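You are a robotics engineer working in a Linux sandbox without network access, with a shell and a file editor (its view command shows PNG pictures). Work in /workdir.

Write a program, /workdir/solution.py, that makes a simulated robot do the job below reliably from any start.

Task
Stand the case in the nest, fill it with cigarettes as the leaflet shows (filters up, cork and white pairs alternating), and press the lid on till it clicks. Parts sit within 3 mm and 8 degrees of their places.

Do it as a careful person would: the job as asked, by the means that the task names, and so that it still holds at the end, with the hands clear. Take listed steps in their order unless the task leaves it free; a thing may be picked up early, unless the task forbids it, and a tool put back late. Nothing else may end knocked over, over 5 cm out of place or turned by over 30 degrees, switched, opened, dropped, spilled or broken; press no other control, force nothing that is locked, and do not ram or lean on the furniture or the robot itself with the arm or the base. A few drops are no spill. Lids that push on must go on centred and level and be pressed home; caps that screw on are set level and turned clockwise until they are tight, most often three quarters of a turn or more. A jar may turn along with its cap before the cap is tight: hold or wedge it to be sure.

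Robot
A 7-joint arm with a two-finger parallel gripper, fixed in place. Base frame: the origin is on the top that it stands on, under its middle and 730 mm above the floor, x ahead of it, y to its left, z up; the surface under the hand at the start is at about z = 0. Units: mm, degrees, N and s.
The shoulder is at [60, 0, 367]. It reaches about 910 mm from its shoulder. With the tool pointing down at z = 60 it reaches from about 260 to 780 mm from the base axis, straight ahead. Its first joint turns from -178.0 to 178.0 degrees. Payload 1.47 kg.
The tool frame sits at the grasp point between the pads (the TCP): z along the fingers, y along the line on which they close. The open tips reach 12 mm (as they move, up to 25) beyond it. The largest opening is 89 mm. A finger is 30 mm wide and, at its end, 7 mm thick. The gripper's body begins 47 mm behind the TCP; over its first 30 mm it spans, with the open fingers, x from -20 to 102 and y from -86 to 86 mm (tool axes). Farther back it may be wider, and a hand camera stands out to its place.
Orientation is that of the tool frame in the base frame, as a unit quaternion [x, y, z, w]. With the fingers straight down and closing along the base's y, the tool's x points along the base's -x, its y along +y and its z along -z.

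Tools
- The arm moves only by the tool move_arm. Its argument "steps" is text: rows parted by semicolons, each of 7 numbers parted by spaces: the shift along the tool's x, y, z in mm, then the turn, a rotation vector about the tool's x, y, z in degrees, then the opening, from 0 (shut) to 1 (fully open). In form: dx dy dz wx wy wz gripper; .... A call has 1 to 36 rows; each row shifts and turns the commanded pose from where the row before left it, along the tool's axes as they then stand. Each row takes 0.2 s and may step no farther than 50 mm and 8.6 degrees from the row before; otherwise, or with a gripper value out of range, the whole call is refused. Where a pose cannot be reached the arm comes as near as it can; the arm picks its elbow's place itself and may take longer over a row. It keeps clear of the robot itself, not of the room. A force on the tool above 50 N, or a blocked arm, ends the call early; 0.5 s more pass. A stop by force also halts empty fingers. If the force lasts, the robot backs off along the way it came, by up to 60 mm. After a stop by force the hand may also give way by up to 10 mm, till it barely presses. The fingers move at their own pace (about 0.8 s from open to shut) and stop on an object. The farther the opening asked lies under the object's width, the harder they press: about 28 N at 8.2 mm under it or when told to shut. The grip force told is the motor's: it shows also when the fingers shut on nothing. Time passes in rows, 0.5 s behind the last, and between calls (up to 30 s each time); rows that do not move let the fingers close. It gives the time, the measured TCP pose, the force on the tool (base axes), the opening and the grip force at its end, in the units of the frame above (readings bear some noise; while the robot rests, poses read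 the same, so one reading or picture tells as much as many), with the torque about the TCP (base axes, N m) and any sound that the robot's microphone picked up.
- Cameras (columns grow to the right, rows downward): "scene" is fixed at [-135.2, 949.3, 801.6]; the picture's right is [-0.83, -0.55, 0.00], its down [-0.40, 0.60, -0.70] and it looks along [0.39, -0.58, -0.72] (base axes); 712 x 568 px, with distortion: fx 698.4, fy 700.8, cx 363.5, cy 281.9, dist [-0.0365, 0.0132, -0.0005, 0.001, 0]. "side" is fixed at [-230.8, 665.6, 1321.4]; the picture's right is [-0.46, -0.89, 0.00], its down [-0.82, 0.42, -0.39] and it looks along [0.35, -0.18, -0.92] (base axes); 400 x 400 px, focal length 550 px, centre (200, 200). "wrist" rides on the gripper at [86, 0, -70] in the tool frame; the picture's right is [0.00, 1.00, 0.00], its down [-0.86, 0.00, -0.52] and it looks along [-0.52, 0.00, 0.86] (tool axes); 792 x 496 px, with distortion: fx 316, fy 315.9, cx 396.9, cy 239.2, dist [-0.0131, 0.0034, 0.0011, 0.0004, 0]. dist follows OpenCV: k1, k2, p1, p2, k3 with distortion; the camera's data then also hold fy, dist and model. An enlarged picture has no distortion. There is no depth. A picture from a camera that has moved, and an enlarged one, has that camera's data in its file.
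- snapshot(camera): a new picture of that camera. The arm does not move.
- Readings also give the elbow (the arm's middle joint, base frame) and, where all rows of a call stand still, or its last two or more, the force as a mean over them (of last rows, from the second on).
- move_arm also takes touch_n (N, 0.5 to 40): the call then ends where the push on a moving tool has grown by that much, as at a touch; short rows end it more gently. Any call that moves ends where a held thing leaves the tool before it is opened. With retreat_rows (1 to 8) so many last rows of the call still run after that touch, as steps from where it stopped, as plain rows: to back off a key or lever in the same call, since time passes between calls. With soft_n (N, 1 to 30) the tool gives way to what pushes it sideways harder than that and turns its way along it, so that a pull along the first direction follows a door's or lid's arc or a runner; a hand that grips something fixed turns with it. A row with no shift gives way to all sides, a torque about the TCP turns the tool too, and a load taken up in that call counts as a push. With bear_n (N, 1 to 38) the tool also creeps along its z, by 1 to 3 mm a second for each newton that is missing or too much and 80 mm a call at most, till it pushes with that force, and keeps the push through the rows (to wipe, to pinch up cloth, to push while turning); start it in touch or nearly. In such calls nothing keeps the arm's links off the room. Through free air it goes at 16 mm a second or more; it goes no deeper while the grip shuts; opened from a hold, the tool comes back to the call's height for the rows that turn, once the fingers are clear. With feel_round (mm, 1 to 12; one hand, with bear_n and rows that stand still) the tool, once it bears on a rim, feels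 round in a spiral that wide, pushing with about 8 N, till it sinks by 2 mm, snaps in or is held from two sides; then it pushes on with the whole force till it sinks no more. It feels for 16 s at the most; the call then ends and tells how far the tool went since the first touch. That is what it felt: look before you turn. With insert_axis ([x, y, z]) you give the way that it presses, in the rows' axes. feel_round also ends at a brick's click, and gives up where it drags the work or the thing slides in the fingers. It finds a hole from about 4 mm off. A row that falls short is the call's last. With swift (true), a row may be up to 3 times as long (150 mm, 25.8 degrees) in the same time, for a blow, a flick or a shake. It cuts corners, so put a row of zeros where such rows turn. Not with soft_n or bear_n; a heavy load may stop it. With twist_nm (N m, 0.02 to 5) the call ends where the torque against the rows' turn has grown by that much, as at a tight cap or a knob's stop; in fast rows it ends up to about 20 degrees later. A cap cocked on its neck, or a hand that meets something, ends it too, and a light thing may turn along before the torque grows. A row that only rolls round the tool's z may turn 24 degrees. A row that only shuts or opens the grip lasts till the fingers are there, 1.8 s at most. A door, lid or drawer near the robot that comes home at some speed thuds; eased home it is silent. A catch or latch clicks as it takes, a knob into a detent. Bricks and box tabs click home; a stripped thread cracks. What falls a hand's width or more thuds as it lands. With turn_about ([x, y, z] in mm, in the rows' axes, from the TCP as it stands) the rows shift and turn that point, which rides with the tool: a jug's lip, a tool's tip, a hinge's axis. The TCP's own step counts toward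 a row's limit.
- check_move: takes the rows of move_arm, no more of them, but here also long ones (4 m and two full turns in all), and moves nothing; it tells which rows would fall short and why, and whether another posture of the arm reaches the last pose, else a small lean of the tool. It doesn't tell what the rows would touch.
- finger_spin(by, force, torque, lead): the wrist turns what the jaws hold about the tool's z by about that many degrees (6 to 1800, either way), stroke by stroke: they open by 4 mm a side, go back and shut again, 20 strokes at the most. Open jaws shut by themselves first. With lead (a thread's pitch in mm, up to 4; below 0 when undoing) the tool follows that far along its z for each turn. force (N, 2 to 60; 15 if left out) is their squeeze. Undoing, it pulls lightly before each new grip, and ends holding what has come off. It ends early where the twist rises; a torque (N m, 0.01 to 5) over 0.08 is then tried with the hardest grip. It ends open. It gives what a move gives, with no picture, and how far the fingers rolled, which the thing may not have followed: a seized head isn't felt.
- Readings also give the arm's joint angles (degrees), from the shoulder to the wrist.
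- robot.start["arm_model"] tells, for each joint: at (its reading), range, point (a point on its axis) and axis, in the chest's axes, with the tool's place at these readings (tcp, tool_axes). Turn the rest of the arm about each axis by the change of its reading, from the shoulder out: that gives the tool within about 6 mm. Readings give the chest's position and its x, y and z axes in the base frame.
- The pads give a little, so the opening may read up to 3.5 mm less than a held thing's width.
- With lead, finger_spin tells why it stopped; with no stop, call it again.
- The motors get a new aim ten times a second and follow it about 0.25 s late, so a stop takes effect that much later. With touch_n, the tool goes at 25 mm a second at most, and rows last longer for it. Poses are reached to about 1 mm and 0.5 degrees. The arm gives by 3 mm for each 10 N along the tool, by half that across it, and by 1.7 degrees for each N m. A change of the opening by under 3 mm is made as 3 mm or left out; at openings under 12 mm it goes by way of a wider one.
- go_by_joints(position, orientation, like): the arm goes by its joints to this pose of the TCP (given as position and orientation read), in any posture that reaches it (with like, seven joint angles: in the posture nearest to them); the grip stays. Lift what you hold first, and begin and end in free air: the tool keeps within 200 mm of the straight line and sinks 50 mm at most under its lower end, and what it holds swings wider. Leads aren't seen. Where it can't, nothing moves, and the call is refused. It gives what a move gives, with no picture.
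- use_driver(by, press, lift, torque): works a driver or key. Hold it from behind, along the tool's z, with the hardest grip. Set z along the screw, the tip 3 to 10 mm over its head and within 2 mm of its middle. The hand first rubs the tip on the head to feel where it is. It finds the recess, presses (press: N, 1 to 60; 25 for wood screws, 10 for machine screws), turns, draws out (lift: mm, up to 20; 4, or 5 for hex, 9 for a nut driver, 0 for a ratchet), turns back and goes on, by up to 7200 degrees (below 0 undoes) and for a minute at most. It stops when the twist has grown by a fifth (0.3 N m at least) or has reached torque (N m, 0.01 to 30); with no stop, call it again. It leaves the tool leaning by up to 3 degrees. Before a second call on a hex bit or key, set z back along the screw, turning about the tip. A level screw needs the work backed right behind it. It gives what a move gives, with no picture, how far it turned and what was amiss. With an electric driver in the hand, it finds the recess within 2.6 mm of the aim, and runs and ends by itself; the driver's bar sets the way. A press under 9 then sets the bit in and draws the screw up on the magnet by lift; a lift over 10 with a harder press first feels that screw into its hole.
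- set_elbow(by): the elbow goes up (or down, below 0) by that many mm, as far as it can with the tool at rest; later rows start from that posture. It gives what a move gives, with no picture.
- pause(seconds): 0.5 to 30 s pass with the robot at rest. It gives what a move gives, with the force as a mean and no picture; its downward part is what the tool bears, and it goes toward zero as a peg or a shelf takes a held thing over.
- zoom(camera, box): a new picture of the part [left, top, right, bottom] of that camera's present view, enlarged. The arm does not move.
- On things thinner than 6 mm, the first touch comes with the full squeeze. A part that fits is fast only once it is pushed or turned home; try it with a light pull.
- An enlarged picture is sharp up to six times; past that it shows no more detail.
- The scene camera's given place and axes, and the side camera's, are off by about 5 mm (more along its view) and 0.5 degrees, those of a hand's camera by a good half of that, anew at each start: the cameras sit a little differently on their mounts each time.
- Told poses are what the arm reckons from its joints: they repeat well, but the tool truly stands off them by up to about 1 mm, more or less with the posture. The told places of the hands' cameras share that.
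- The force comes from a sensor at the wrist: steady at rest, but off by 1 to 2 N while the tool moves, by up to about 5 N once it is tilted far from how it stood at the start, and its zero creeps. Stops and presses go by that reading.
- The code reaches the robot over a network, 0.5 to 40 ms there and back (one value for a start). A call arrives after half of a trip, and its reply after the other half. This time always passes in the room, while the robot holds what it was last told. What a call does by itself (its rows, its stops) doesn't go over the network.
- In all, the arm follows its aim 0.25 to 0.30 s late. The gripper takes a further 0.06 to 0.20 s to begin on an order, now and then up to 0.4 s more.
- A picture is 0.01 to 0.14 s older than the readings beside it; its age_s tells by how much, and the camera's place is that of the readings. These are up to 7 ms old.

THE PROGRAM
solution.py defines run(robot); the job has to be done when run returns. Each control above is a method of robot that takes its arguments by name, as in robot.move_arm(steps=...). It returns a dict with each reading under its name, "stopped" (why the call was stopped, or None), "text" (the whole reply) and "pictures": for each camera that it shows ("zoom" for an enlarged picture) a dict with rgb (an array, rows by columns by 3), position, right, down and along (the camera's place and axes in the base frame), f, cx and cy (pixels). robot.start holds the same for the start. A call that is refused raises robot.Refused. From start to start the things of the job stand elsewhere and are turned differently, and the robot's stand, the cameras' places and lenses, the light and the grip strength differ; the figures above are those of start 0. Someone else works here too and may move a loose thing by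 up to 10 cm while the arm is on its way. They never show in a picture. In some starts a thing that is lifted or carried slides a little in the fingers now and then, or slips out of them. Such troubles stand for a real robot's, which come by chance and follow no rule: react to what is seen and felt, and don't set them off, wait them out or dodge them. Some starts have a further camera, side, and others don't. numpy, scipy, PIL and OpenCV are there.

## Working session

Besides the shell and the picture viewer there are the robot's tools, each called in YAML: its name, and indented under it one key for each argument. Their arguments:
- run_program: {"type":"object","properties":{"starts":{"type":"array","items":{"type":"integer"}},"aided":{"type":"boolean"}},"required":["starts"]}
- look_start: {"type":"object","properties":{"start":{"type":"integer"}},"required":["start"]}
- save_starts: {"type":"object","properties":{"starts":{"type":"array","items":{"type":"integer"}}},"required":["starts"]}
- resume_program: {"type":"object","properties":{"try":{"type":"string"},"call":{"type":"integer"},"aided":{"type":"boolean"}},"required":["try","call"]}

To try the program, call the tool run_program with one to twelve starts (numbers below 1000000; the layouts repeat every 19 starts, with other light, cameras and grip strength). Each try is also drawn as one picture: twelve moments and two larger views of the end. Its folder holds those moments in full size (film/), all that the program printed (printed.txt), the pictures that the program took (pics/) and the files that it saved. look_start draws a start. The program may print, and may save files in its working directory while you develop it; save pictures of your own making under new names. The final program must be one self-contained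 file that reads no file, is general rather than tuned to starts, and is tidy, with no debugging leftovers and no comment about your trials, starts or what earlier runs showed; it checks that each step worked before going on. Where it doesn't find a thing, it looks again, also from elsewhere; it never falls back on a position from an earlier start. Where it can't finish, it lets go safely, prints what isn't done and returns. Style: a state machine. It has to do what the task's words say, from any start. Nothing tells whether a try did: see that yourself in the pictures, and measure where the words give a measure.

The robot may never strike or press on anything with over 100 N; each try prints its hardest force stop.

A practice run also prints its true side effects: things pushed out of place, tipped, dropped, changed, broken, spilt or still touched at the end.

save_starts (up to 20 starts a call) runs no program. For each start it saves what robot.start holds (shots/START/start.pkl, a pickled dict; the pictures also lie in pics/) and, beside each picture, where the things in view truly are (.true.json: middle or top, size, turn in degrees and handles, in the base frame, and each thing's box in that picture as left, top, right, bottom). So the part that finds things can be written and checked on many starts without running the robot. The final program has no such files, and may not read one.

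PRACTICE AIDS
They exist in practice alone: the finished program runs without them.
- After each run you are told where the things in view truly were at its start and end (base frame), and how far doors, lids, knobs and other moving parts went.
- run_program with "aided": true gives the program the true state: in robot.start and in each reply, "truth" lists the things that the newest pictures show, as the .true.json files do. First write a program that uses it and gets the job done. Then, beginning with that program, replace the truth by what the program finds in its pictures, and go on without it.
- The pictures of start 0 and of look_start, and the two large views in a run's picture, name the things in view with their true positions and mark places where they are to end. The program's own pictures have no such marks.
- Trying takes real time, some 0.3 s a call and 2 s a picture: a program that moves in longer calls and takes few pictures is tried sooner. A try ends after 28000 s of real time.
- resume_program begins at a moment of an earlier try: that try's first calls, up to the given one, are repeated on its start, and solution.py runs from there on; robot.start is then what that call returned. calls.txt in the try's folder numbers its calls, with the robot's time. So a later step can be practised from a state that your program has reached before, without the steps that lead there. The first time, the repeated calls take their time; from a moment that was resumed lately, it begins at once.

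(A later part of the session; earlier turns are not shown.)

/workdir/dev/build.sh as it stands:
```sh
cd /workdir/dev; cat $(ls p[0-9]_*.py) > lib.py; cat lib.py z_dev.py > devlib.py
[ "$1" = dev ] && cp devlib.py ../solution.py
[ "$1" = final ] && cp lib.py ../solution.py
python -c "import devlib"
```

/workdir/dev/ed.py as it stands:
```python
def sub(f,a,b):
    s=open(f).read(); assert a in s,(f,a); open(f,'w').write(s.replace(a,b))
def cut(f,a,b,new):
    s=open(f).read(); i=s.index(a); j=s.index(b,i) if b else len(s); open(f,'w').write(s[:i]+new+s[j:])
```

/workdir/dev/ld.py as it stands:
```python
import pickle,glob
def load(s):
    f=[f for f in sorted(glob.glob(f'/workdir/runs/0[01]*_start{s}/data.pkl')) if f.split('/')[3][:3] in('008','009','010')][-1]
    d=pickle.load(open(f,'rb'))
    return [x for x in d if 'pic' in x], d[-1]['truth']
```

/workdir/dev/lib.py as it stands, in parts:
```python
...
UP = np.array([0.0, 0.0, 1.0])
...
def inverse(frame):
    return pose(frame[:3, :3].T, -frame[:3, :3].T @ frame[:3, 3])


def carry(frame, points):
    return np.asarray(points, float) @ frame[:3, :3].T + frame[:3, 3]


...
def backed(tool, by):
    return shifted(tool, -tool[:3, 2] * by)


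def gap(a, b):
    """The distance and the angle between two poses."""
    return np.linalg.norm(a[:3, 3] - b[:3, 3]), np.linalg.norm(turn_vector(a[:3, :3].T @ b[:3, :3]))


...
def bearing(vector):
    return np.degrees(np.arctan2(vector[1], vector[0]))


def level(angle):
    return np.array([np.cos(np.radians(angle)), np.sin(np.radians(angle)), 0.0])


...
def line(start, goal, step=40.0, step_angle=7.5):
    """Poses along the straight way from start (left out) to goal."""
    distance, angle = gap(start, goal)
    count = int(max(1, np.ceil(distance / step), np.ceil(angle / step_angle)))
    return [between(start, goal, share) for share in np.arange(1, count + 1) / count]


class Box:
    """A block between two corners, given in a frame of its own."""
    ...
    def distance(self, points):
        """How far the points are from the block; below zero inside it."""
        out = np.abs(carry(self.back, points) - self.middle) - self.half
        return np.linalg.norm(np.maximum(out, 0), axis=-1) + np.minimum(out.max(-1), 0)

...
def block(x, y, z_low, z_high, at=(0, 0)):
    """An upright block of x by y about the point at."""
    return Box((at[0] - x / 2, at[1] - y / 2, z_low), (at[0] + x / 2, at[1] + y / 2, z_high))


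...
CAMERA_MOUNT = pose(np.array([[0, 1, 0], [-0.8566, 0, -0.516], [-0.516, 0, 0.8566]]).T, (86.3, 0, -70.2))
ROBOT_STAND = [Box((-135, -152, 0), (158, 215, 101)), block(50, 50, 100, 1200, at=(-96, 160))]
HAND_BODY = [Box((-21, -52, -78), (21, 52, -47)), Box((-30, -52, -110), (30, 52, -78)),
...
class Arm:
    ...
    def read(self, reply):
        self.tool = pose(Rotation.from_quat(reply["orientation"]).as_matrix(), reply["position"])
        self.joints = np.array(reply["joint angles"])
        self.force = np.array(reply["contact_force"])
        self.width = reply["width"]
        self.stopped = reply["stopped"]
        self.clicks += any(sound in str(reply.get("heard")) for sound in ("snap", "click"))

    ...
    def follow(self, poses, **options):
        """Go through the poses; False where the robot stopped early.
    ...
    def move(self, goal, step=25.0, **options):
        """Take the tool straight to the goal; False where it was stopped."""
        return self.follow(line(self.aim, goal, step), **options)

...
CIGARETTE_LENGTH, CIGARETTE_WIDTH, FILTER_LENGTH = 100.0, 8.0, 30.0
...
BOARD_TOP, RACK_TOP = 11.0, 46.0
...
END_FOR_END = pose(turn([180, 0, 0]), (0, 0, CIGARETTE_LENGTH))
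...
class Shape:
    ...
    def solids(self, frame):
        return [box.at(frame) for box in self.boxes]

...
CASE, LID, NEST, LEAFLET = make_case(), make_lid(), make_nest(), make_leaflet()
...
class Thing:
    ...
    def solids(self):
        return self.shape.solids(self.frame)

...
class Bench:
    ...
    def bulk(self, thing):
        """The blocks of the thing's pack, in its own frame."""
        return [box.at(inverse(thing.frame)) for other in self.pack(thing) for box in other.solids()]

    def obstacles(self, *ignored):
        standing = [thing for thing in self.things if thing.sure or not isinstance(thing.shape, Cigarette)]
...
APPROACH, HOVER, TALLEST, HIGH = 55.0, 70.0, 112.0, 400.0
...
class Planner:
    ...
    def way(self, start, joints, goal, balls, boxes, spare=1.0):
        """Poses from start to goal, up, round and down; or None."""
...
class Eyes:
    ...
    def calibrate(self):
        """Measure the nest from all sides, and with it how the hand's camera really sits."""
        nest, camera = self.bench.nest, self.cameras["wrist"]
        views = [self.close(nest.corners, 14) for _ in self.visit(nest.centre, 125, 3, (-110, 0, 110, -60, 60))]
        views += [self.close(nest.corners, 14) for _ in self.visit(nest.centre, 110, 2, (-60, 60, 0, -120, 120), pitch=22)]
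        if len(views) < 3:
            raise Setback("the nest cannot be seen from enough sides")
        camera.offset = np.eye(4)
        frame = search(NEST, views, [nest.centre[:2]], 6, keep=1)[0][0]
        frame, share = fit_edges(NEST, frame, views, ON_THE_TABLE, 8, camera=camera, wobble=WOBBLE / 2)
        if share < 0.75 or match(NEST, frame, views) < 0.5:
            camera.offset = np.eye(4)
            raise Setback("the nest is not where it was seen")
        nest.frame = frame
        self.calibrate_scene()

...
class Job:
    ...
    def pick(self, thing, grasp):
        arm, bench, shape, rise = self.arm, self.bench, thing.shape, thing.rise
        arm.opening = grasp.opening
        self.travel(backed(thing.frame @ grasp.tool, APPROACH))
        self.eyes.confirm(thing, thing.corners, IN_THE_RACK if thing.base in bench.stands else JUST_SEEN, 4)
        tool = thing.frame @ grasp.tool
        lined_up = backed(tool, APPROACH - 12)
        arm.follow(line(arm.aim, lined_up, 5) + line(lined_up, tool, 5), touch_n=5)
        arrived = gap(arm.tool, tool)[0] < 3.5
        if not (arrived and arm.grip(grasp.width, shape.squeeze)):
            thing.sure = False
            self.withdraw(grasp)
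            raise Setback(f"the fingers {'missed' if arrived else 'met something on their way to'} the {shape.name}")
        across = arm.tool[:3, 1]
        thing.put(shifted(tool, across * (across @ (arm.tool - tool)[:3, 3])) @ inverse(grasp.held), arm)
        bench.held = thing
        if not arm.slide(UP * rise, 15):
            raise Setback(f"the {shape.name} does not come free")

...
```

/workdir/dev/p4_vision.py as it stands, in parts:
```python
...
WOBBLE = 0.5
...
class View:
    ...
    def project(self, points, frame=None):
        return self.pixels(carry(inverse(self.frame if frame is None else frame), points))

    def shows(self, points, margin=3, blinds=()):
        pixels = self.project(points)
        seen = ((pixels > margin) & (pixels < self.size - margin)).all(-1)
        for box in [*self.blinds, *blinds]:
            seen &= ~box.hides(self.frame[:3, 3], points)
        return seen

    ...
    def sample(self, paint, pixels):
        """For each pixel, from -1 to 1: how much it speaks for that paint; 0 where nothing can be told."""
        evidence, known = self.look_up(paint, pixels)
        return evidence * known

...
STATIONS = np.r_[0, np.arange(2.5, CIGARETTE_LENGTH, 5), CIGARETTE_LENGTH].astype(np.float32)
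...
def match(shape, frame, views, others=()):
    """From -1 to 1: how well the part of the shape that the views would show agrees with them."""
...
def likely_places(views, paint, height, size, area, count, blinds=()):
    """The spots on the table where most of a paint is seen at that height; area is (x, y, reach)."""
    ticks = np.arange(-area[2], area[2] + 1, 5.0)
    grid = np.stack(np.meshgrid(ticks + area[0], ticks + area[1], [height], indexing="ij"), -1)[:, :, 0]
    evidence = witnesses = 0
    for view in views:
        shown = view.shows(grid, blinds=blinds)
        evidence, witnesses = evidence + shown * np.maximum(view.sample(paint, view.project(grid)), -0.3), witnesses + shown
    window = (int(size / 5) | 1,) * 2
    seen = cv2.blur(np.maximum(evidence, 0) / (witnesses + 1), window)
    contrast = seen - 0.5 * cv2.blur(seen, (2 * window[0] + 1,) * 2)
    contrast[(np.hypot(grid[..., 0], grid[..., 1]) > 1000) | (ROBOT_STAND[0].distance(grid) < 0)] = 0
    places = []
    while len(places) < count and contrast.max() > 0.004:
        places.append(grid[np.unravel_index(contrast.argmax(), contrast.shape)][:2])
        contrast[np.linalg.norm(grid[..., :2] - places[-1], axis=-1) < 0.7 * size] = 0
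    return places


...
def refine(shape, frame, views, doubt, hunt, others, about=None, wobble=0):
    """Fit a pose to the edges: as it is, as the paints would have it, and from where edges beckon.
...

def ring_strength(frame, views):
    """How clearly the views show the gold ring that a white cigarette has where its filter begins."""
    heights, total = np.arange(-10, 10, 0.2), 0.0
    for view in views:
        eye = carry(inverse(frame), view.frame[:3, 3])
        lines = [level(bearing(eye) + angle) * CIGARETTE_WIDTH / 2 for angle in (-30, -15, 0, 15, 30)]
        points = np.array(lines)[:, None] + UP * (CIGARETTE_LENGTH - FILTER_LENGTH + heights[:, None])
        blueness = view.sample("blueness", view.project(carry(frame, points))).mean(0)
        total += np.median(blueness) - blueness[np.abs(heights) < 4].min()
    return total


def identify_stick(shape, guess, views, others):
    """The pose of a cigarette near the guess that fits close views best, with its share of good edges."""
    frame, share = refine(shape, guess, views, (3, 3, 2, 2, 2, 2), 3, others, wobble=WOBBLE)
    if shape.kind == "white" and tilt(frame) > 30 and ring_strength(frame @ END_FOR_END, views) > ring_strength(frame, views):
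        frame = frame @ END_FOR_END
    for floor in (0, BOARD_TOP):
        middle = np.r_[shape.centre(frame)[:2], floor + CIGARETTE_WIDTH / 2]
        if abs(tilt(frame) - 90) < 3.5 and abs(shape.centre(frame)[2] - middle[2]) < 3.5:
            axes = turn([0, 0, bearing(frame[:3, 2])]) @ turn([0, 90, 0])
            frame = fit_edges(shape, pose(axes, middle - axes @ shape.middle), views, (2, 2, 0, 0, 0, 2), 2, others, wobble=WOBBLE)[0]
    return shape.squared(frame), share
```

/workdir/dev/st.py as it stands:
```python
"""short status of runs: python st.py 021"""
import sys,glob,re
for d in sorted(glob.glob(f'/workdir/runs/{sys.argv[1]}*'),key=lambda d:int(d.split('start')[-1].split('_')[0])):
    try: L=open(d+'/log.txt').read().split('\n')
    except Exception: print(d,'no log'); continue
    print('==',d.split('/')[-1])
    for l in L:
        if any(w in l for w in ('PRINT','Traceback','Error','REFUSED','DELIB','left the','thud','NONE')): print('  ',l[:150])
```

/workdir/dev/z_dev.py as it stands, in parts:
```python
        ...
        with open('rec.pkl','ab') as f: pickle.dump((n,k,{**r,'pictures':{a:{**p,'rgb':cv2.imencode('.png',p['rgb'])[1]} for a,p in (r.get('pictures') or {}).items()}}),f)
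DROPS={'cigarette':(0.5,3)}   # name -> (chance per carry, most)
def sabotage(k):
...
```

View /tmp/m.jpg

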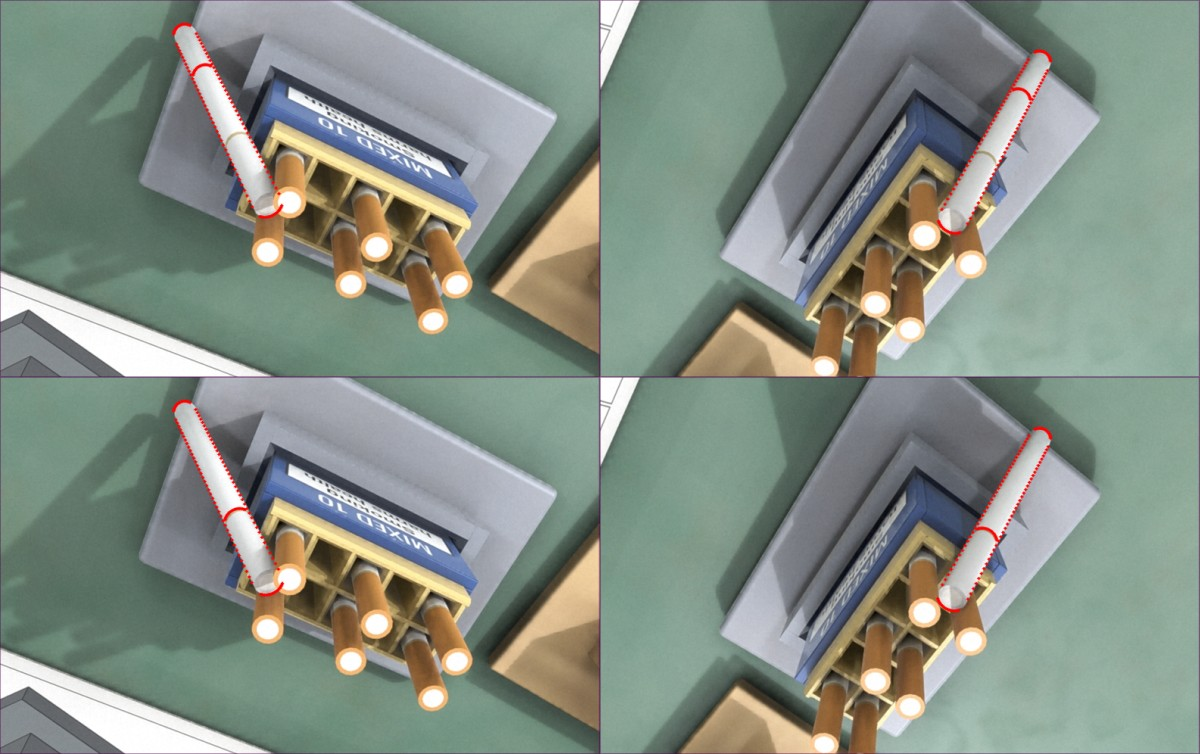

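```bash
cd /workdir/dev; cat > e5.py <<'E'
from ed import *
cut('p4_vision.py','def ring_strength','    for floor in (0, BOARD_TOP):\n        middle','''def ring_strength(frame, views, others):
    """How clearly the views show the gold ring that a white cigarette has where its filter begins."""
    heights, total = np.arange(-10, 10, 0.2), 0.0
    for view in views:
        eye = carry(inverse(frame), view.frame[:3, 3])
        lines = [level(bearing(eye) + angle) * CIGARETTE_WIDTH / 2 for angle in (-30, -15, 0, 15, 30)]
        points = carry(frame, np.array(lines)[:, None] + UP * (CIGARETTE_LENGTH - FILTER_LENGTH + heights[:, None]))
        if view.shows(points[2], blinds=others).mean() > 0.7:
            blueness = view.sample("blueness", view.project(points)).mean(0)
            total += np.median(blueness) - blueness[np.abs(heights) < 4].min()
    return total


def identify_stick(shape, guess, views, others):
    """The pose of a cigarette near the guess that fits close views best, with its share of good edges."""
    frame, share = refine(shape, guess, views, (4, 4, 4, 6, 6, 6), 3, others, wobble=WOBBLE)
    if shape.kind == "white":
        frame = max(frame, frame @ END_FOR_END, key=lambda way: ring_strength(way, views, others) + 0.1 * way[2, 2])
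''')
sub('p2_arm.py','ROBOT_STAND = [Box((-135, -152, 0), (158, 215, 101)), block(50, 50, 100, 1200, at=(-96, 160))]',
 'ROBOT_STAND = [Box((-135, -152, 0), (158, 215, 101)), block(130, 130, 100, 440, at=(60, 0)),\n               block(50, 50, 100, 1200, at=(-96, 160))]')
sub('p4_vision.py','(ROBOT_STAND[0].distance(grid) < 0)] = 0','(ROBOT_STAND[0].distance(grid * (1, 1, 0) + UP) < 0)] = 0')
sub('p5_bench.py','''for box in other.solids()]
        axis = carry(frame, STATIONS[:, None] * UP)
        return all(box.distance(axis).min() > -7 and box.distance(axis).mean() > 3 for box in solids)''','''for box in other.solids()]
        axis = carry(frame, STATIONS[:, None] * UP)
        return all(box.distance(axis).min() > -7 and box.distance(axis).mean() > 3 for box in solids + ROBOT_STAND)''')
sub('p7_eyes.py','if share < 0.75 or match(NEST, frame, views) < 0.5:','if share < 0.65 or match(NEST, frame, views) < 0.5:')
sub('p8_job.py','''        lined_up = backed(tool, APPROACH - 12)
        arm.follow(line(arm.aim, lined_up, 5) + line(lined_up, tool, 5), touch_n=5)
        arrived = gap(arm.tool, tool)[0] < 3.5
''','''        lined_up, near = backed(tool, APPROACH - 12), backed(tool, 3)
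        arm.follow(line(arm.aim, lined_up, 5) + line(lined_up, near, 5), touch_n=5)
        arrived = gap(arm.tool, near)[0] < 2.5 and arm.move(tool)
''')
E
python e5.py; sh build.sh; grep -n "ring_strength" *.py | grep -v "lib.py"; cat t_plan.py | head -50; (python t_plan.py 0 10 3 > /tmp/a.txt & python t_plan.py 10 19 3 > /tmp/b.txt; wait; cat /tmp/a.txt /tmp/b.txt | cut -c1-200)
```

```text
e5.py:2:cut('p4_vision.py','def ring_strength','    for floor in (0, BOARD_TOP):\n        middle','''def ring_strength(frame, views, others):
e5.py:19:        frame = max(frame, frame @ END_FOR_END, key=lambda way: ring_strength(way, views, others) + 0.1 * way[2, 2])
p4_vision.py:509:def ring_strength(frame, views, others):
p4_vision.py:526:        frame = max(frame, frame @ END_FOR_END, key=lambda way: ring_strength(way, views, others) + 0.1 * way[2, 2])
t_e4e.py:12:        print(shape.centre(g),tilt(g),q,match(shape,g,views,others),ring_strength(g,views))
"""planner on true and randomised layouts: python t_plan.py first last nrandom"""
import sys,pickle,time,types,collections
from lib import *
from ld import load
np.set_printoptions(precision=0,suppress=True,linewidth=200)
class FG:
    ticks=np.arange(-950,951,10.); grid=np.stack(np.meshgrid(ticks,ticks,[0.],indexing='ij'),-1)[:,:,0]
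    def __init__(s,c): s.bare=np.maximum(0,330-np.linalg.norm(s.grid-c,axis=-1))
    def depth(s,p): return 0
def setup(s):
    _,t=load(s); st=pickle.load(open(f'/workdir/shots/{s}/start.pkl','rb'))
    arm=types.SimpleNamespace(kinematics=Kinematics(st)); b=Bench(); P=Planner(arm,b)
    az=bearing(t['packing nest']['centre']); arm.aim=pose(hand_axes(az),level(az)*480+UP*250); arm.joints=arm.kinematics.plain_posture(arm.aim)
    fp=lambda n:flat_pose(*t[n]['centre'][:2],0,t[n]['yaw'])
    b.nest=b.add(NEST,fp('packing nest'))
    if 'case leaflet' in t: b.leaflet=b.add(LEAFLET,fp('case leaflet')@pose(place=(0,-96,0)))
    b.stands=[b.add(STANDS[k],fp(k+' tip stand')) for k in STANDS if k+' tip stand' in t]
    b.cigarettes=[b.add(CIGARETTES[x.shape.kind],x.frame@sl,x) for x in b.stands for sl in x.shape.slots]
    b.ground=FG(b.nest.centre*(1,1,0)); return t,b,P
def rand_pose(b,shape,near,rng,upright):
    for _ in range(500):
        xy=near[:2]+rng.uniform(-70,70,2); rest=shape.rests[0 if upright else 1]
        on=[x for x in b.stands if x.solids()[0].distance(np.r_[xy,5])<15]
        f=shape.resting(rest,*xy,rng.uniform(0,360),11.1 if on else 0)
        sk=carry_balls(f,skin_balls(shape.boxes,7,0)); bx=[x for x in b.obstacles() if not any(x.high[2]==11 and x.half[0]==105 for _ in [0])]
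        if clearance(sk,bx,floor=-9)>8 and 225<np.hypot(*xy)<800: return f
def solve(P,thing,goal,sight=None):
    steps=[]
    for k in range(3):
        p=P.choose(thing,[goal@tw for tw in thing.shape.twins],sight)
        if p: thing.frame=p[1]; return steps+[p]
        for skew,goals in itertools.product((False,True),P.waystations(thing)):
            p=P.choose(thing,goals,skew=skew)
            if p: break
        if not p: return None
        thing.frame=p[1]; steps.append(p)
if __name__=='__main__':
  if len(sys.argv)>4:
    for sh in (CASE,LID): sh.grasps=[g for g in sh.grasps if g.tool is g.held]
  C=collections.Counter()
  for s in range(int(sys.argv[1]),int(sys.argv[2])):
    rng=np.random.default_rng(s); out=[]
    for k in range(int(sys.argv[3])+1):
        t,b,P=setup(s); t0=time.time()
        def true(shape,n):
            x=t[n]; return shape.resting(shape.rests[x['tilt']>45],*x['centre'][:2],x['yaw']+180*rng.integers(2),min(11.1,x['foot_top_z'][0]+(11 if 5<x['tilt']<85 else 0)))
        b.case=b.add(CASE,true(CASE,'cigarette case') if not k else rand_pose(b,CASE,np.array(t['cigarette case']['centre']),rng,rng.random()<.65))
        b.lid=b.add(LID,true(LID,'case lid') if not k else rand_pose(b,LID,np.array(t['case lid']['centre']),rng,False))
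        c0,l0=(b.case.centre,tilt(b.case.frame),bearing(b.case.frame[:3,0])),(b.lid.centre,bearing(b.lid.frame[:3,2]))
        r=solve(P,b.case,b.nest.frame@CASE_SEAT); b.case.frame=b.nest.frame@CASE_SEAT; tc=time.time()-t0
0 11 11 11 21
1 11 12 11 11
2 11 13 12 11
3 12 22 11 21
4 11 11 21 12
5 21 11 12 21
6 11 11 21 21
  case 7 [218.  79.  29.] 90 -2
7 21(9/1s) X3(13/3s) 11 11
  lid 8 [392.  30.  28.] 168
8 2X(4/11s) 23(6/9s) 12 11
9 11 11 31 12
[(('c', 0), 1), (('c', 1), 27), (('c', 2), 11), (('c', 3), 1), (('l', 0), 1), (('l', 1), 28), (('l', 2), 8), (('l', 3), 3)]
10 12 12 21 12
11 11 11 12 12
12 21 11 11 13
13 11 12 11 21
14 12 11 11 21
15 12 22 12 11
16 11 11 11 11
17 12 11 22 12
  case 18 [172. 765.  17.] 90 -75
18 13 23 X1(12/1s) 11
[(('c', 0), 1), (('c', 1), 28), (('c', 2), 7), (('l', 1), 20), (('l', 2), 13), (('l', 3), 3)]
```

```bash
cd /workdir/dev; sed -n 50,80p t_plan.py; cat > /tmp/t1.py <<'E'
import sys; sys.argv=['x','8','9','0']
import lib
del lib.ROBOT_STAND[1]
exec(open('t_plan.py').read())
E
cp /tmp/t1.py t1.py; python t1.py; rm t1.py; python t_plan.py 8 9 0; grep -h choose ../runs/0*_start{8,27,46}/log.txt | grep -v cigar
```

```text
        r=solve(P,b.case,b.nest.frame@CASE_SEAT); b.case.frame=b.nest.frame@CASE_SEAT; tc=time.time()-t0
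        if not r: print("  case",s,c0[0],round(c0[1]),round(c0[2]))
        bad=0
        for (col,row),kind in CELLS.items():
            c=next(x for x in b.cigarettes if x.shape.kind==kind and x.frame[2,3]<12); seat=b.case.frame@cell_seat(col,row)
            if not k: bad+=not P.choose(c,[raised(seat,41)@tw for tw in c.shape.twins])
            c.put(seat,b.case)
        t0=time.time(); q=solve(P,b.lid,b.case.frame@LID_SEAT)
        if not q: print("  lid",s,l0[0],round(l0[1]))
        out.append(f"{len(r) if r else 'X'}{len(q) if q else 'X'}"+'!'*bad+(f'({tc:.0f}/{time.time()-t0:.0f}s)' if max(tc,time.time()-t0)>8 else '')); C['c',len(r or [])]+=1; C['l',len(q or [])]+=1
    print(s,*out,flush=True)
  print(sorted(C.items()))
8 22
[(('c', 2), 1), (('l', 2), 1)]
  lid 8 [392.  30.  28.] 168
8 2X(4/11s)
[(('c', 2), 1), (('l', 0), 1)]
[43] choose case 2 NONE 0.5s
[43] choose case 36 NONE 0.3s
[43] choose case 36 w72/88 skew 0 lean 15/15 head -17/52 to [308.  321.5  17.4] 0.2s
[60] choose case 2 w72/88 skew 0 lean 49/45 head 52/28 to [484.  139.5  14. ] 0.7s
[105] choose case 2 NONE 0.3s
[105] choose case 36 w72/89 skew 14 lean 38/68 head -46/120 to [330. 350.   0.] 0.6s
[123] choose case 2 w72/88 skew 0 lean 1/0 head 113/28 to [484.2 139.5  14. ] 0.1s
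[341] choose lid 2 w72/89 skew 14 lean 53/37 head 1/28 to [483.4 139.   74.2] 2.1s
[377] choose lid 2 w72/88 skew 0 lean 1/0 head 52/28 to [484.3 140.4  74.6] 0.1s
[46] choose case 2 NONE 0.4s
[46] choose case 36 NONE 0.3s
[46] choose case 36 w72/88 skew 0 lean 15/15 head -18/-33 to [ 429.8 -240.4   17.4] 0.6s
[63] choose case 2 NONE 0.6s
[63] choose case 36 w72/88 skew 0 lean 32/60 head -33/120 to [340. 370.   0.] 0.3s
[81] choose case 2 w72/88 skew 0 lean 0/0 head 120/27 to [483.1 138.6  14.1] 0.1s
[287] choose lid 2 NONE 1.6s
[287] choose lid 36 w72/88 skew 0 lean 19/68 head 171/150 to [410. 330.   0.] 3.9s
[306] choose lid 2 w72/88 skew 0 lean 0/0 head 116/27 to [482.8 138.1  75.6] 0.5sgrep: ../runs/0*_start8/log.txt: No such file or directory
```

```bash
cd /workdir/dev; for w in 100 80 60; do cat > t1.py <<E
import sys; sys.argv=['x','8','9','0']
import lib
lib.ROBOT_STAND[1]=lib.block($w,$w,100,400,at=(60,0))
exec(open('t_plan.py').read())
E
python t1.py | head -2; done; rm t1.py; python st.py 022_start57 | head -30; grep -n "suggest\|untwist" ../runs/022_start57/log.txt | tail -12 | cut -c1-200
```

```text
8 22
[(('c', 2), 1), (('l', 2), 1)]
8 22(4/8s)
[(('c', 2), 1), (('l', 2), 1)]
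8 22
[(('c', 2), 1), (('l', 2), 1)]
== 022_start57
   [73]   REPLY move_arm DELIBERATE DROP [223.9, 619.5, 142.9] | None [-0.4, 0.3, -0.2] 4.8
   [74] PRINT fetch: the thing slipped out of the fingers
   [140]   REPLY move_arm DELIBERATE DROP [259.6, 482.6, 238.5] | thud [-0.4, 0.3, 0.1] 4.8
   [141] PRINT deliver: the thing slipped out of the fingers
   [152]   REPLY move_arm DELIBERATE DROP [229.3, 683.4, 240.4] | thud [-0.5, 0.4, 0.3] 4.8
   [153] PRINT deliver: the thing slipped out of the fingers
   [187] PRINT fill: the arm was stopped on its way
   [189] PRINT fill: the arm was stopped on its way
   [191] PRINT fill: the arm was stopped on its way
   [194] PRINT fill: the arm was stopped on its way
   [197] PRINT fill: the arm was stopped on its way
   [199] REFUSED go_by_joints it found no way there; nothing moved
   [200] PRINT fill: the arm was stopped on its way
   [202] REFUSED go_by_joints it found no way there; nothing moved
   [203] PRINT fill: the arm was stopped on its way
   [205] REFUSED go_by_joints it found no way there; nothing moved
   [206] PRINT fill: the arm was stopped on its way
   [208] REFUSED go_by_joints it found no way there; nothing moved
   [209] PRINT fill: the arm was stopped on its way
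   [211] REFUSED go_by_joints it found no way there; nothing moved
   [212] PRINT fill: the arm was stopped on its way
   [214] REFUSED go_by_joints it found no way there; nothing moved
   [215] PRINT fill: the arm was stopped on its way
   [217] REFUSED go_by_joints it found no way there; nothing moved
   [218] PRINT fill: the arm was stopped on its way
   [220] REFUSED go_by_joints it found no way there; nothing moved
   [221] PRINT fill: the arm was stopped on its way
   [223] PRINT Not done: 6 of the cells have no cigarette of their kind; the lid has not clicked home
10:[37] untwist [ 48.2 -30.8   0.6 146.6   0.5  64.4 -40.8]
26:[68] untwist [ 63.8  18.5   2.1 117.9  -1.3  43.5 -50.6]
86:[163] suggest cork cigarette [268. 677.  63.] [315. 513.  21.] 3.6s err [-12.1   5.   21.1] tilt 56
95:[184] suggest cork cigarette [100.  45. 114.] [-351.  633.   27.] [-166.  707.   87.] [-312.  805.   29.] 13.7s err [-167.  -430.7   45.7] tilt 0
102:[199] untwist [-111.4  -40.   -29.8  160.6  -15.9  102.  -119.7]
105:[202] untwist [-111.4  -40.   -29.8  160.6  -15.9  102.  -119.7]
108:[205] untwist [-111.4  -40.   -29.8  160.6  -15.9  102.  -119.7]
111:[208] untwist [-111.4  -40.   -29.8  160.6  -15.9  102.  -119.7]
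114:[211] untwist [-111.4  -40.   -29.8  160.6  -15.9  102.  -119.7]
117:[214] untwist [-111.4  -40.   -29.8  160.6  -15.9  102.  -119.7]
120:[217] untwist [-111.4  -40.   -29.8  160.6  -15.9  102.  -119.7]
123:[220] untwist [-111.4  -40.   -29.8  160.6  -15.9  102.  -119.7]
```

```bash
cd /workdir/dev; python - <<'E'
from ed import *
sub('p2_arm.py','block(130, 130, 100, 440, at=(60, 0))','block(90, 90, 100, 400, at=(60, 0))')
sub('z_dev.py',"DROPS={'cigarette':(0.5,3)}","DROPS={'case':(0.7,1),'lid':(0.8,1),'cigarette':(0.25,1)}")
E
sh build.sh dev; python t_plan.py 7 9 0
```

```text
7 11
8 22
[(('c', 1), 1), (('c', 2), 1), (('l', 1), 1), (('l', 2), 1)]
```

run_program:
  starts: [62,63,64,65,66,67,68,69]
  aided: true

```text
start 62: the program ran to its end; ended at 626 s after 371 calls; force stops 0; side effects: none; picture: runs/023_start62/film.png
truly, at the start (base frame, mm): packing nest middle [504.0, 165.0, 18.0], turned -13.0 degrees; cigarette case middle [365.0, -145.0, 18.0], turned 17.0 degrees; cork-tipped cigarette middle [672.0, 413.0, 61.0], turned 42.0 degrees; cork-tipped cigarette middle [631.0, 377.0, 61.0], turned 42.0 degrees; cork-tipped cigarette middle [590.0, 340.0, 61.0], turned 42.0 degrees; cork-tipped cigarette middle [725.0, 353.0, 61.0], turned 42.0 degrees; cork-tipped cigarette middle [684.0, 317.0, 61.0], turned 42.0 degrees; cork-tipped cigarette middle [643.0, 281.0, 61.0], turned 42.0 degrees; white-tipped cigarette middle [424.0, 41.0, 61.0], turned 38.0 degrees; white-tipped cigarette middle [384.0, 11.0, 61.0], turned 38.0 degrees; white-tipped cigarette middle [345.0, -20.0, 61.0], turned 38.0 degrees; white-tipped cigarette middle [305.0, -50.0, 61.0], turned 38.0 degrees; case lid middle [344.0, 54.0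, 29.0], turned -107.0 degrees; filter flannel middle [228.0, -231.0, 20.0], its own corners [[216.0, -227.0, 1.0], [112.0, -239.0, 10.0], [132.0, -261.0, 41.0], [358.0, -275.0, 1.0]], 26% lying open; white tip stand middle [340.0, 27.0, 23.0], turned -142.0 degrees; case leaflet middle [701.0, -5.0, 133.0], turned -136.0 degrees
truly, at the end (base frame, mm): packing nest middle [504.0, 165.0, 18.0], turned -13.0 degrees; cigarette case middle [505.0, 165.0, 50.0], turned -13.0 degrees; cork-tipped cigarette middle [528.0, 152.0, 68.0], turned 32.0 degrees; cork-tipped cigarette middle [503.0, 158.0, 68.0], turned 57.0 degrees; cork-tipped cigarette middle [531.0, 164.0, 68.0], turned 33.0 degrees; cork-tipped cigarette middle [506.0, 170.0, 68.0], turned 32.0 degrees; case lid middle [505.0, 165.0, 98.0], turned 167.0 degrees; case leaflet middle [701.0, -5.0, 133.0], turned -136.0 degrees; white tip stand middle [340.0, 27.0, 23.0], turned -142.0 degrees; cork tip stand middle [658.0, 346.0, 23.0], turned -139.0 degrees
fetch: the thing slipped out of the fingers
deliver: the thing slipped out of the fingers
Done: the case is filled and shut.
calls 372 cpu 102 mem 254

start 63: the program ran to its end; ended at 546 s after 325 calls; force stops 0; side effects: none; picture: runs/023_start63/film.png
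truly, at the start (base frame, mm): packing nest middle [555.0, 98.0, 18.0], turned -125.0 degrees; cigarette case middle [506.0, -9.0, 23.0], turned 121.0 degrees; cork-tipped cigarette middle [683.0, 354.0, 61.0], turned 40.0 degrees; cork-tipped cigarette middle [641.0, 318.0, 61.0], turned 40.0 degrees; cork-tipped cigarette middle [599.0, 283.0, 61.0], turned 40.0 degrees; cork-tipped cigarette middle [734.0, 293.0, 61.0], turned 40.0 degrees; cork-tipped cigarette middle [692.0, 257.0, 61.0], turned 40.0 degrees; cork-tipped cigarette middle [650.0, 222.0, 61.0], turned 40.0 degrees; white-tipped cigarette middle [420.0, -44.0, 61.0], turned 37.0 degrees; white-tipped cigarette middle [380.0, -73.0, 61.0], turned 37.0 degrees; white-tipped cigarette middle [340.0, -103.0, 61.0], turned 37.0 degrees; white-tipped cigarette middle [299.0, -133.0, 61.0], turned 37.0 degrees; case lid middle [368.0, -162.0, 24.0], turned 76.0 degrees
truly, at the end (base frame, mm): packing nest middle [555.0, 98.0, 18.0], turned -125.0 degrees; cigarette case middle [555.0, 98.0, 50.0], turned 54.0 degrees; cork-tipped cigarette middle [564.0, 122.0, 68.0], turned 28.0 degrees; cork-tipped cigarette middle [550.0, 102.0, 68.0], turned 25.0 degrees; cork-tipped cigarette middle [536.0, 82.0, 68.0], turned 24.0 degrees; cork-tipped cigarette middle [574.0, 115.0, 68.0], turned 26.0 degrees; cork-tipped cigarette middle [560.0, 94.0, 68.0], turned 25.0 degrees; cork-tipped cigarette middle [546.0, 74.0, 68.0], turned 25.0 degrees; white-tipped cigarette middle [568.0, 104.0, 68.0], turned 55.0 degrees; white-tipped cigarette middle [557.0, 113.0, 68.0], turned 69.0 degrees; white-tipped cigarette middle [554.0, 84.0, 68.0], turned 71.0 degrees; white-tipped cigarette middle [543.0,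 92.0, 68.0], turned 86.0 degrees; case lid middle [555.0, 98.0, 98.0], turned -125.0 degrees; case leaflet middle [709.0, -51.0, 133.0], turned -133.0 degrees; cork tip stand middle [667.0, 288.0, 23.0], turned -140.0 degrees; white tip stand middle [336.0, -56.0, 23.0], turned -143.0 degrees
deliver: the thing slipped out of the fingers
fetch: the lid does not come free
deliver: the lid cannot be made out in the fingers
deliver: the lid cannot be made out in the fingers
Done: the case is filled and shut.
calls 326 cpu 88 mem 252

start 64: the program ran to its end; ended at 592 s after 348 calls; force stops 0; side effects: none; picture: runs/023_start64/film.png
truly, at the start (base frame, mm): packing nest middle [269.0, 354.0, 18.0], turned -39.0 degrees; cigarette case middle [217.0, 72.0, 47.0], turned -155.0 degrees; cork-tipped cigarette middle [231.0, 621.0, 61.0], turned 86.0 degrees; cork-tipped cigarette middle [228.0, 566.0, 61.0], turned 86.0 degrees; cork-tipped cigarette middle [224.0, 511.0, 61.0], turned 86.0 degrees; cork-tipped cigarette middle [311.0, 615.0, 61.0], turned 86.0 degrees; cork-tipped cigarette middle [307.0, 560.0, 61.0], turned 86.0 degrees; cork-tipped cigarette middle [304.0, 505.0, 61.0], turned 86.0 degrees; white-tipped cigarette middle [328.0, 166.0, 61.0], turned 82.0 degrees; white-tipped cigarette middle [320.0, 117.0, 61.0], turned 82.0 degrees; white-tipped cigarette middle [313.0, 67.0, 61.0], turned 82.0 degrees; white-tipped cigarette middle [306.0, 18.0, 61.0], turned 82.0 degrees; case lid middle [376.0, 36.0, 24.0], turned -47.0 degrees; cork tip stand middle [267.0, 563.0, 23.0], turned -94.0 degrees
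truly, at the end (base frame, mm): packing nest middle [269.0, 354.0, 18.0], turned -39.0 degrees; cigarette case middle [269.0, 354.0, 50.0], turned -39.0 degrees; cork-tipped cigarette middle [246.0, 364.0, 68.0], turned 83.0 degrees; cork-tipped cigarette middle [265.0, 349.0, 68.0], turned 82.0 degrees; cork-tipped cigarette middle [285.0, 332.0, 68.0], turned 67.0 degrees; cork-tipped cigarette middle [253.0, 374.0, 68.0], turned 81.0 degrees; cork-tipped cigarette middle [273.0, 359.0, 68.0], turned 81.0 degrees; cork-tipped cigarette middle [293.0, 342.0, 68.0], turned 142.0 degrees; white-tipped cigarette middle [264.0, 366.0, 68.0], turned 112.0 degrees; white-tipped cigarette middle [256.0, 356.0, 68.0], turned 127.0 degrees; white-tipped cigarette middle [283.0, 350.0, 68.0], turned 113.0 degrees; white-tipped cigarette middle [275.0, 341.0, 68.0], turned 126.0 degrees; case lid middle [269.0, 354.0, 98.0], turned -39.0 degrees; cork tip stand middle [268.0, 563.0, 23.0], turned -94.0 degrees; case leaflet middle [549.0, 255.0, 133.0], turned -92.0 degrees; white tip stand middle [277.0, 98.0, 23.0], turned -98.0 degrees
deliver: the thing slipped out of the fingers
fetch: the thing slipped out of the fingers
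Done: the case is filled and shut.
calls 349 cpu 99 mem 251

start 65: the program ran to its end; ended at 666 s after 392 calls; force stops 0; side effects: none; picture: runs/023_start65/film.png
truly, at the start (base frame, mm): packing nest middle [483.0, 139.0, 18.0], turned -62.0 degrees; cigarette case middle [485.0, -108.0, 18.0], turned 72.0 degrees; cork-tipped cigarette middle [673.0, 349.0, 61.0], turned 44.0 degrees; cork-tipped cigarette middle [633.0, 310.0, 61.0], turned 44.0 degrees; cork-tipped cigarette middle [593.0, 272.0, 61.0], turned 44.0 degrees; cork-tipped cigarette middle [728.0, 291.0, 61.0], turned 44.0 degrees; cork-tipped cigarette middle [689.0, 253.0, 61.0], turned 44.0 degrees; cork-tipped cigarette middle [649.0, 215.0, 61.0], turned 44.0 degrees; white-tipped cigarette middle [406.0, -37.0, 61.0], turned 48.0 degrees; white-tipped cigarette middle [372.0, -74.0, 61.0], turned 48.0 degrees; white-tipped cigarette middle [339.0, -111.0, 61.0], turned 48.0 degrees; white-tipped cigarette middle [305.0, -148.0, 61.0], turned 48.0 degrees; case lid middle [392.0, 30.0, 27.0], turned -102.0 degrees; white tip stand middle [326.0, -66.0, 23.0], turned -132.0 degrees; filter flannel middle [228.0, -302.0, 20.0], its own corners [[216.0, -297.0, 1.0], [112.0, -309.0, 10.0], [132.0, -331.0, 41.0], [358.0, -346.0, 1.0]], 26% lying open; case leaflet middle [734.0, -43.0, 133.0], turned -135.0 degrees
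truly, at the end (base frame, mm): packing nest middle [483.0, 139.0, 18.0], turned -62.0 degrees; cigarette case middle [483.0, 140.0, 50.0], turned 118.0 degrees; cork-tipped cigarette middle [467.0, 159.0, 68.0], turned 43.0 degrees; cork-tipped cigarette middle [477.0, 136.0, 68.0], turned 27.0 degrees; cork-tipped cigarette middle [489.0, 114.0, 68.0], turned 42.0 degrees; cork-tipped cigarette middle [477.0, 165.0, 68.0], turned 43.0 degrees; cork-tipped cigarette middle [489.0, 142.0, 68.0], turned 28.0 degrees; cork-tipped cigarette middle [500.0, 120.0, 68.0], turned 43.0 degrees; white-tipped cigarette middle [484.0, 154.0, 68.0], turned 90.0 degrees; white-tipped cigarette middle [472.0, 149.0, 68.0], turned 74.0 degrees; white-tipped cigarette middle [494.0, 132.0, 68.0], turned 87.0 degrees; white-tipped cigarette middle [484.0, 125.0, 68.0], turned 87.0 degrees; case lid middle [483.0, 140.0, 98.0], turned -62.0 degrees; cork tip stand middle [661.0, 282.0, 23.0], turned -136.0 degrees; white tip stand middle [326.0, -66.0, 23.0], turned -132.0 degrees; case leaflet middle [734.0, -43.0, 133.0], turned -135.0 degrees
fetch: the thing slipped out of the fingers
deliver: the thing slipped out of the fingers
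Done: the case is filled and shut.
calls 393 cpu 114 mem 264

start 66: the program ran to its end; ended at 624 s after 368 calls; force stops 0; side effects: none; picture: runs/023_start66/film.png
truly, at the start (base frame, mm): packing nest middle [517.0, 99.0, 18.0], turned 31.0 degrees; cigarette case middle [241.0, -16.0, 43.0], turned 106.0 degrees; cork-tipped cigarette middle [675.0, 357.0, 61.0], turned 45.0 degrees; cork-tipped cigarette middle [636.0, 318.0, 61.0], turned 45.0 degrees; cork-tipped cigarette middle [597.0, 279.0, 61.0], turned 45.0 degrees; cork-tipped cigarette middle [732.0, 301.0, 61.0], turned 45.0 degrees; cork-tipped cigarette middle [693.0, 262.0, 61.0], turned 45.0 degrees; cork-tipped cigarette middle [654.0, 223.0, 61.0], turned 45.0 degrees; white-tipped cigarette middle [422.0, -28.0, 61.0], turned 47.0 degrees; white-tipped cigarette middle [388.0, -65.0, 61.0], turned 47.0 degrees; white-tipped cigarette middle [354.0, -101.0, 61.0], turned 47.0 degrees; white-tipped cigarette middle [321.0, -138.0, 61.0], turned 47.0 degrees; case lid middle [365.0, 46.0, 29.0], turned 50.0 degrees; white tip stand middle [342.0, -56.0, 23.0], turned -133.0 degrees; case leaflet middle [710.0, -40.0, 133.0], turned -138.0 degrees; filter flannel middle [228.0, -302.0, 20.0], its own corners [[216.0, -297.0, 1.0], [112.0, -309.0, 10.0], [132.0, -331.0, 41.0], [358.0, -346.0, 1.0]], 26% lying open
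truly, at the end (base frame, mm): packing nest middle [517.0, 99.0, 18.0], turned 31.0 degrees; cigarette case middle [518.0, 99.0, 50.0], turned 31.0 degrees; cork-tipped cigarette middle [493.0, 91.0, 68.0], turned 32.0 degrees; cork-tipped cigarette middle [514.0, 104.0, 68.0], turned 31.0 degrees; cork-tipped cigarette middle [500.0, 80.0, 68.0], turned 31.0 degrees; cork-tipped cigarette middle [522.0, 94.0, 68.0], turned 74.0 degrees; cork-tipped cigarette middle [543.0, 107.0, 68.0], turned 45.0 degrees; white-tipped cigarette middle [510.0, 86.0, 68.0], turned 45.0 degrees; white-tipped cigarette middle [503.0, 97.0, 68.0], turned 64.0 degrees; white-tipped cigarette middle [532.0, 100.0, 68.0], turned 64.0 degrees; white-tipped cigarette middle [525.0, 111.0, 68.0], turned 76.0 degrees; case lid middle [518.0, 99.0, 98.0], turned 31.0 degrees; case leaflet middle [710.0, -40.0, 133.0], turned -138.0 degrees; white tip stand middle [342.0, -56.0, 23.0], turned -133.0 degrees; cork tip stand middle [665.0, 290.0, 23.0], turned -135.0 degrees
calibrate: the nest is not where it was seen
calibrate: the nest is not where it was seen
fetch: the thing slipped out of the fingers
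Done: the case is filled and shut.
calls 369 cpu 140 mem 264

start 67: the program ran to its end; ended at 552 s after 347 calls; force stops 0; side effects: none; picture: runs/023_start67/film.png
truly, at the start (base frame, mm): packing nest middle [521.0, 146.0, 18.0], turned 45.0 degrees; cigarette case middle [432.0, -18.0, 36.0], turned 47.0 degrees; cork-tipped cigarette middle [658.0, 394.0, 61.0], turned 38.0 degrees; cork-tipped cigarette middle [614.0, 360.0, 61.0], turned 38.0 degrees; cork-tipped cigarette middle [571.0, 327.0, 61.0], turned 38.0 degrees; cork-tipped cigarette middle [707.0, 331.0, 61.0], turned 38.0 degrees; cork-tipped cigarette middle [663.0, 297.0, 61.0], turned 38.0 degrees; cork-tipped cigarette middle [620.0, 263.0, 61.0], turned 38.0 degrees; white-tipped cigarette middle [406.0, 45.0, 61.0], turned 41.0 degrees; white-tipped cigarette middle [369.0, 12.0, 61.0], turned 41.0 degrees; white-tipped cigarette middle [331.0, -21.0, 61.0], turned 41.0 degrees; white-tipped cigarette middle [294.0, -54.0, 61.0], turned 41.0 degrees; case lid middle [314.0, 141.0, 26.0], turned 130.0 degrees; white tip stand middle [324.0, 25.0, 23.0], turned -139.0 degrees; case leaflet middle [671.0, -9.0, 133.0], turned -135.0 degrees; cork tip stand middle [639.0, 329.0, 23.0], turned -142.0 degrees
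truly, at the end (base frame, mm): packing nest middle [521.0, 146.0, 18.0], turned 45.0 degrees; cigarette case middle [522.0, 146.0, 50.0], turned 45.0 degrees; cork-tipped cigarette middle [500.0, 133.0, 68.0], turned 15.0 degrees; cork-tipped cigarette middle [518.0, 151.0, 68.0], turned 15.0 degrees; cork-tipped cigarette middle [535.0, 168.0, 68.0], turned 15.0 degrees; cork-tipped cigarette middle [509.0, 123.0, 68.0], turned 29.0 degrees; cork-tipped cigarette middle [526.0, 142.0, 68.0], turned 30.0 degrees; cork-tipped cigarette middle [545.0, 159.0, 68.0], turned 30.0 degrees; white-tipped cigarette middle [518.0, 133.0, 68.0], turned 48.0 degrees; white-tipped cigarette middle [509.0, 141.0, 68.0], turned 60.0 degrees; white-tipped cigarette middle [536.0, 150.0, 68.0], turned 156.0 degrees; white-tipped cigarette middle [526.0, 159.0, 68.0], turned 75.0 degrees; case lid middle [522.0, 146.0, 98.0], turned 45.0 degrees; case leaflet middle [671.0, -9.0, 133.0], turned -135.0 degrees; white tip stand middle [324.0, 25.0, 23.0], turned -139.0 degrees; cork tip stand middle [639.0, 329.0, 23.0], turned -142.0 degrees
fetch: the case does not come free
deliver: the thing slipped out of the fingers
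fetch: the thing slipped out of the fingers
Done: the case is filled and shut.
calls 348 cpu 92 mem 252

start 68: the program ran to its end; ended at 514 s after 326 calls; force stops 0; side effects: none; picture: runs/023_start68/film.png
truly, at the start (base frame, mm): packing nest middle [508.0, 178.0, 18.0], turned -48.0 degrees; cigarette case middle [326.0, 78.0, 47.0], turned -148.0 degrees; cork-tipped cigarette middle [665.0, 420.0, 61.0], turned 47.0 degrees; cork-tipped cigarette middle [628.0, 379.0, 61.0], turned 47.0 degrees; cork-tipped cigarette middle [591.0, 339.0, 61.0], turned 47.0 degrees; cork-tipped cigarette middle [724.0, 365.0, 61.0], turned 47.0 degrees; cork-tipped cigarette middle [687.0, 325.0, 61.0], turned 47.0 degrees; cork-tipped cigarette middle [650.0, 285.0, 61.0], turned 47.0 degrees; white-tipped cigarette middle [404.0, 46.0, 61.0], turned 48.0 degrees; white-tipped cigarette middle [371.0, 9.0, 61.0], turned 48.0 degrees; white-tipped cigarette middle [337.0, -28.0, 61.0], turned 48.0 degrees; white-tipped cigarette middle [304.0, -65.0, 61.0], turned 48.0 degrees; case lid middle [398.0, -70.0, 24.0], turned 13.0 degrees; cork tip stand middle [658.0, 352.0, 23.0], turned -133.0 degrees; case leaflet middle [731.0, 37.0, 133.0], turned -136.0 degrees; white tip stand middle [324.0, 17.0, 23.0], turned -132.0 degrees
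truly, at the end (base frame, mm): packing nest middle [508.0, 178.0, 18.0], turned -48.0 degrees; cigarette case middle [507.0, 178.0, 50.0], turned 132.0 degrees; cork-tipped cigarette middle [519.0, 155.0, 68.0], turned 27.0 degrees; cork-tipped cigarette middle [503.0, 174.0, 68.0], turned 43.0 degrees; cork-tipped cigarette middle [486.0, 193.0, 68.0], turned 42.0 degrees; cork-tipped cigarette middle [528.0, 163.0, 68.0], turned 41.0 degrees; cork-tipped cigarette middle [512.0, 182.0, 68.0], turned 42.0 degrees; cork-tipped cigarette middle [495.0, 201.0, 68.0], turned 42.0 degrees; white-tipped cigarette middle [520.0, 173.0, 68.0], turned 69.0 degrees; white-tipped cigarette middle [511.0, 165.0, 68.0], turned 69.0 degrees; white-tipped cigarette middle [503.0, 192.0, 68.0], turned 72.0 degrees; white-tipped cigarette middle [494.0, 183.0, 68.0], turned 103.0 degrees; case lid middle [507.0, 179.0, 99.0], turned -48.0 degrees; case leaflet middle [731.0, 37.0, 133.0], turned -136.0 degrees; white tip stand middle [324.0, 17.0, 23.0], turned -132.0 degrees; cork tip stand middle [657.0, 352.0, 23.0], turned -133.0 degrees
deliver: the thing slipped out of the fingers
fetch: the thing slipped out of the fingers
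Done: the case is filled and shut.
calls 327 cpu 87 mem 251

start 69: the program ran to its end; ended at 786 s after 449 calls; force stops 0; side effects: none; picture: runs/023_start69/film.png
truly, at the start (base frame, mm): packing nest middle [468.0, -265.0, 18.0], turned 59.0 degrees; cigarette case middle [168.0, -358.0, 18.0], turned -35.0 degrees; cork-tipped cigarette middle [780.0, -175.0, 61.0], turned 0.0 degrees; cork-tipped cigarette middle [725.0, -175.0, 61.0], turned 0.0 degrees; cork-tipped cigarette middle [670.0, -175.0, 61.0], turned 0.0 degrees; cork-tipped cigarette middle [780.0, -255.0, 61.0], turned 0.0 degrees; cork-tipped cigarette middle [725.0, -255.0, 61.0], turned 0.0 degrees; cork-tipped cigarette middle [670.0, -255.0, 61.0], turned 0.0 degrees; white-tipped cigarette middle [320.0, -255.0, 61.0], turned -2.0 degrees; white-tipped cigarette middle [270.0, -253.0, 61.0], turned -2.0 degrees; white-tipped cigarette middle [220.0, -252.0, 61.0], turned -2.0 degrees; white-tipped cigarette middle [170.0, -250.0, 61.0], turned -2.0 degrees; case lid middle [310.0, -316.0, 24.0], turned 165.0 degrees; white tip stand middle [246.0, -213.0, 23.0], turned 178.0 degrees; case leaflet middle [512.0, -499.0, 133.0], turned 177.0 degrees; filter flannel middle [-3.0, -325.0, 20.0], its own corners [[-8.0, -313.0, 1.0], [-90.0, -248.0, 10.0], [-91.0, -278.0, 41.0], [59.0, -448.0, 1.0]], 26% lying open
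truly, at the end (base frame, mm): packing nest middle [468.0, -265.0, 18.0], turned 59.0 degrees; cigarette case middle [468.0, -264.0, 50.0], turned -121.0 degrees; cork-tipped cigarette middle [450.0, -283.0, 68.0], turned -16.0 degrees; cork-tipped cigarette middle [463.0, -261.0, 68.0], turned -179.0 degrees; cork-tipped cigarette middle [475.0, -239.0, 68.0], turned -16.0 degrees; cork-tipped cigarette middle [461.0, -289.0, 68.0], turned -15.0 degrees; cork-tipped cigarette middle [474.0, -267.0, 68.0], turned -16.0 degrees; cork-tipped cigarette middle [487.0, -246.0, 68.0], turned -38.0 degrees; white-tipped cigarette middle [467.0, -278.0, 68.0], turned 15.0 degrees; white-tipped cigarette middle [457.0, -271.0, 68.0], turned 12.0 degrees; white-tipped cigarette middle [481.0, -256.0, 68.0], turned 61.0 degrees; white-tipped cigarette middle [469.0, -249.0, 68.0], turned 47.0 degrees; case lid middle [468.0, -264.0, 98.0], turned 59.0 degrees; case leaflet middle [512.0, -499.0, 133.0], turned 177.0 degrees; white tip stand middle [246.0, -213.0, 23.0], turned 178.0 degrees; cork tip stand middle [725.0, -215.0, 23.0], turned -180.0 degrees
fetch: the thing slipped out of the fingers
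fetch: the fingers missed the cork cigarette
deliver: the thing slipped out of the fingers
fetch: the thing slipped out of the fingers
shove: the lid cannot be taken
Not done: the lid has not clicked home
calls 450 cpu 143 mem 252
```

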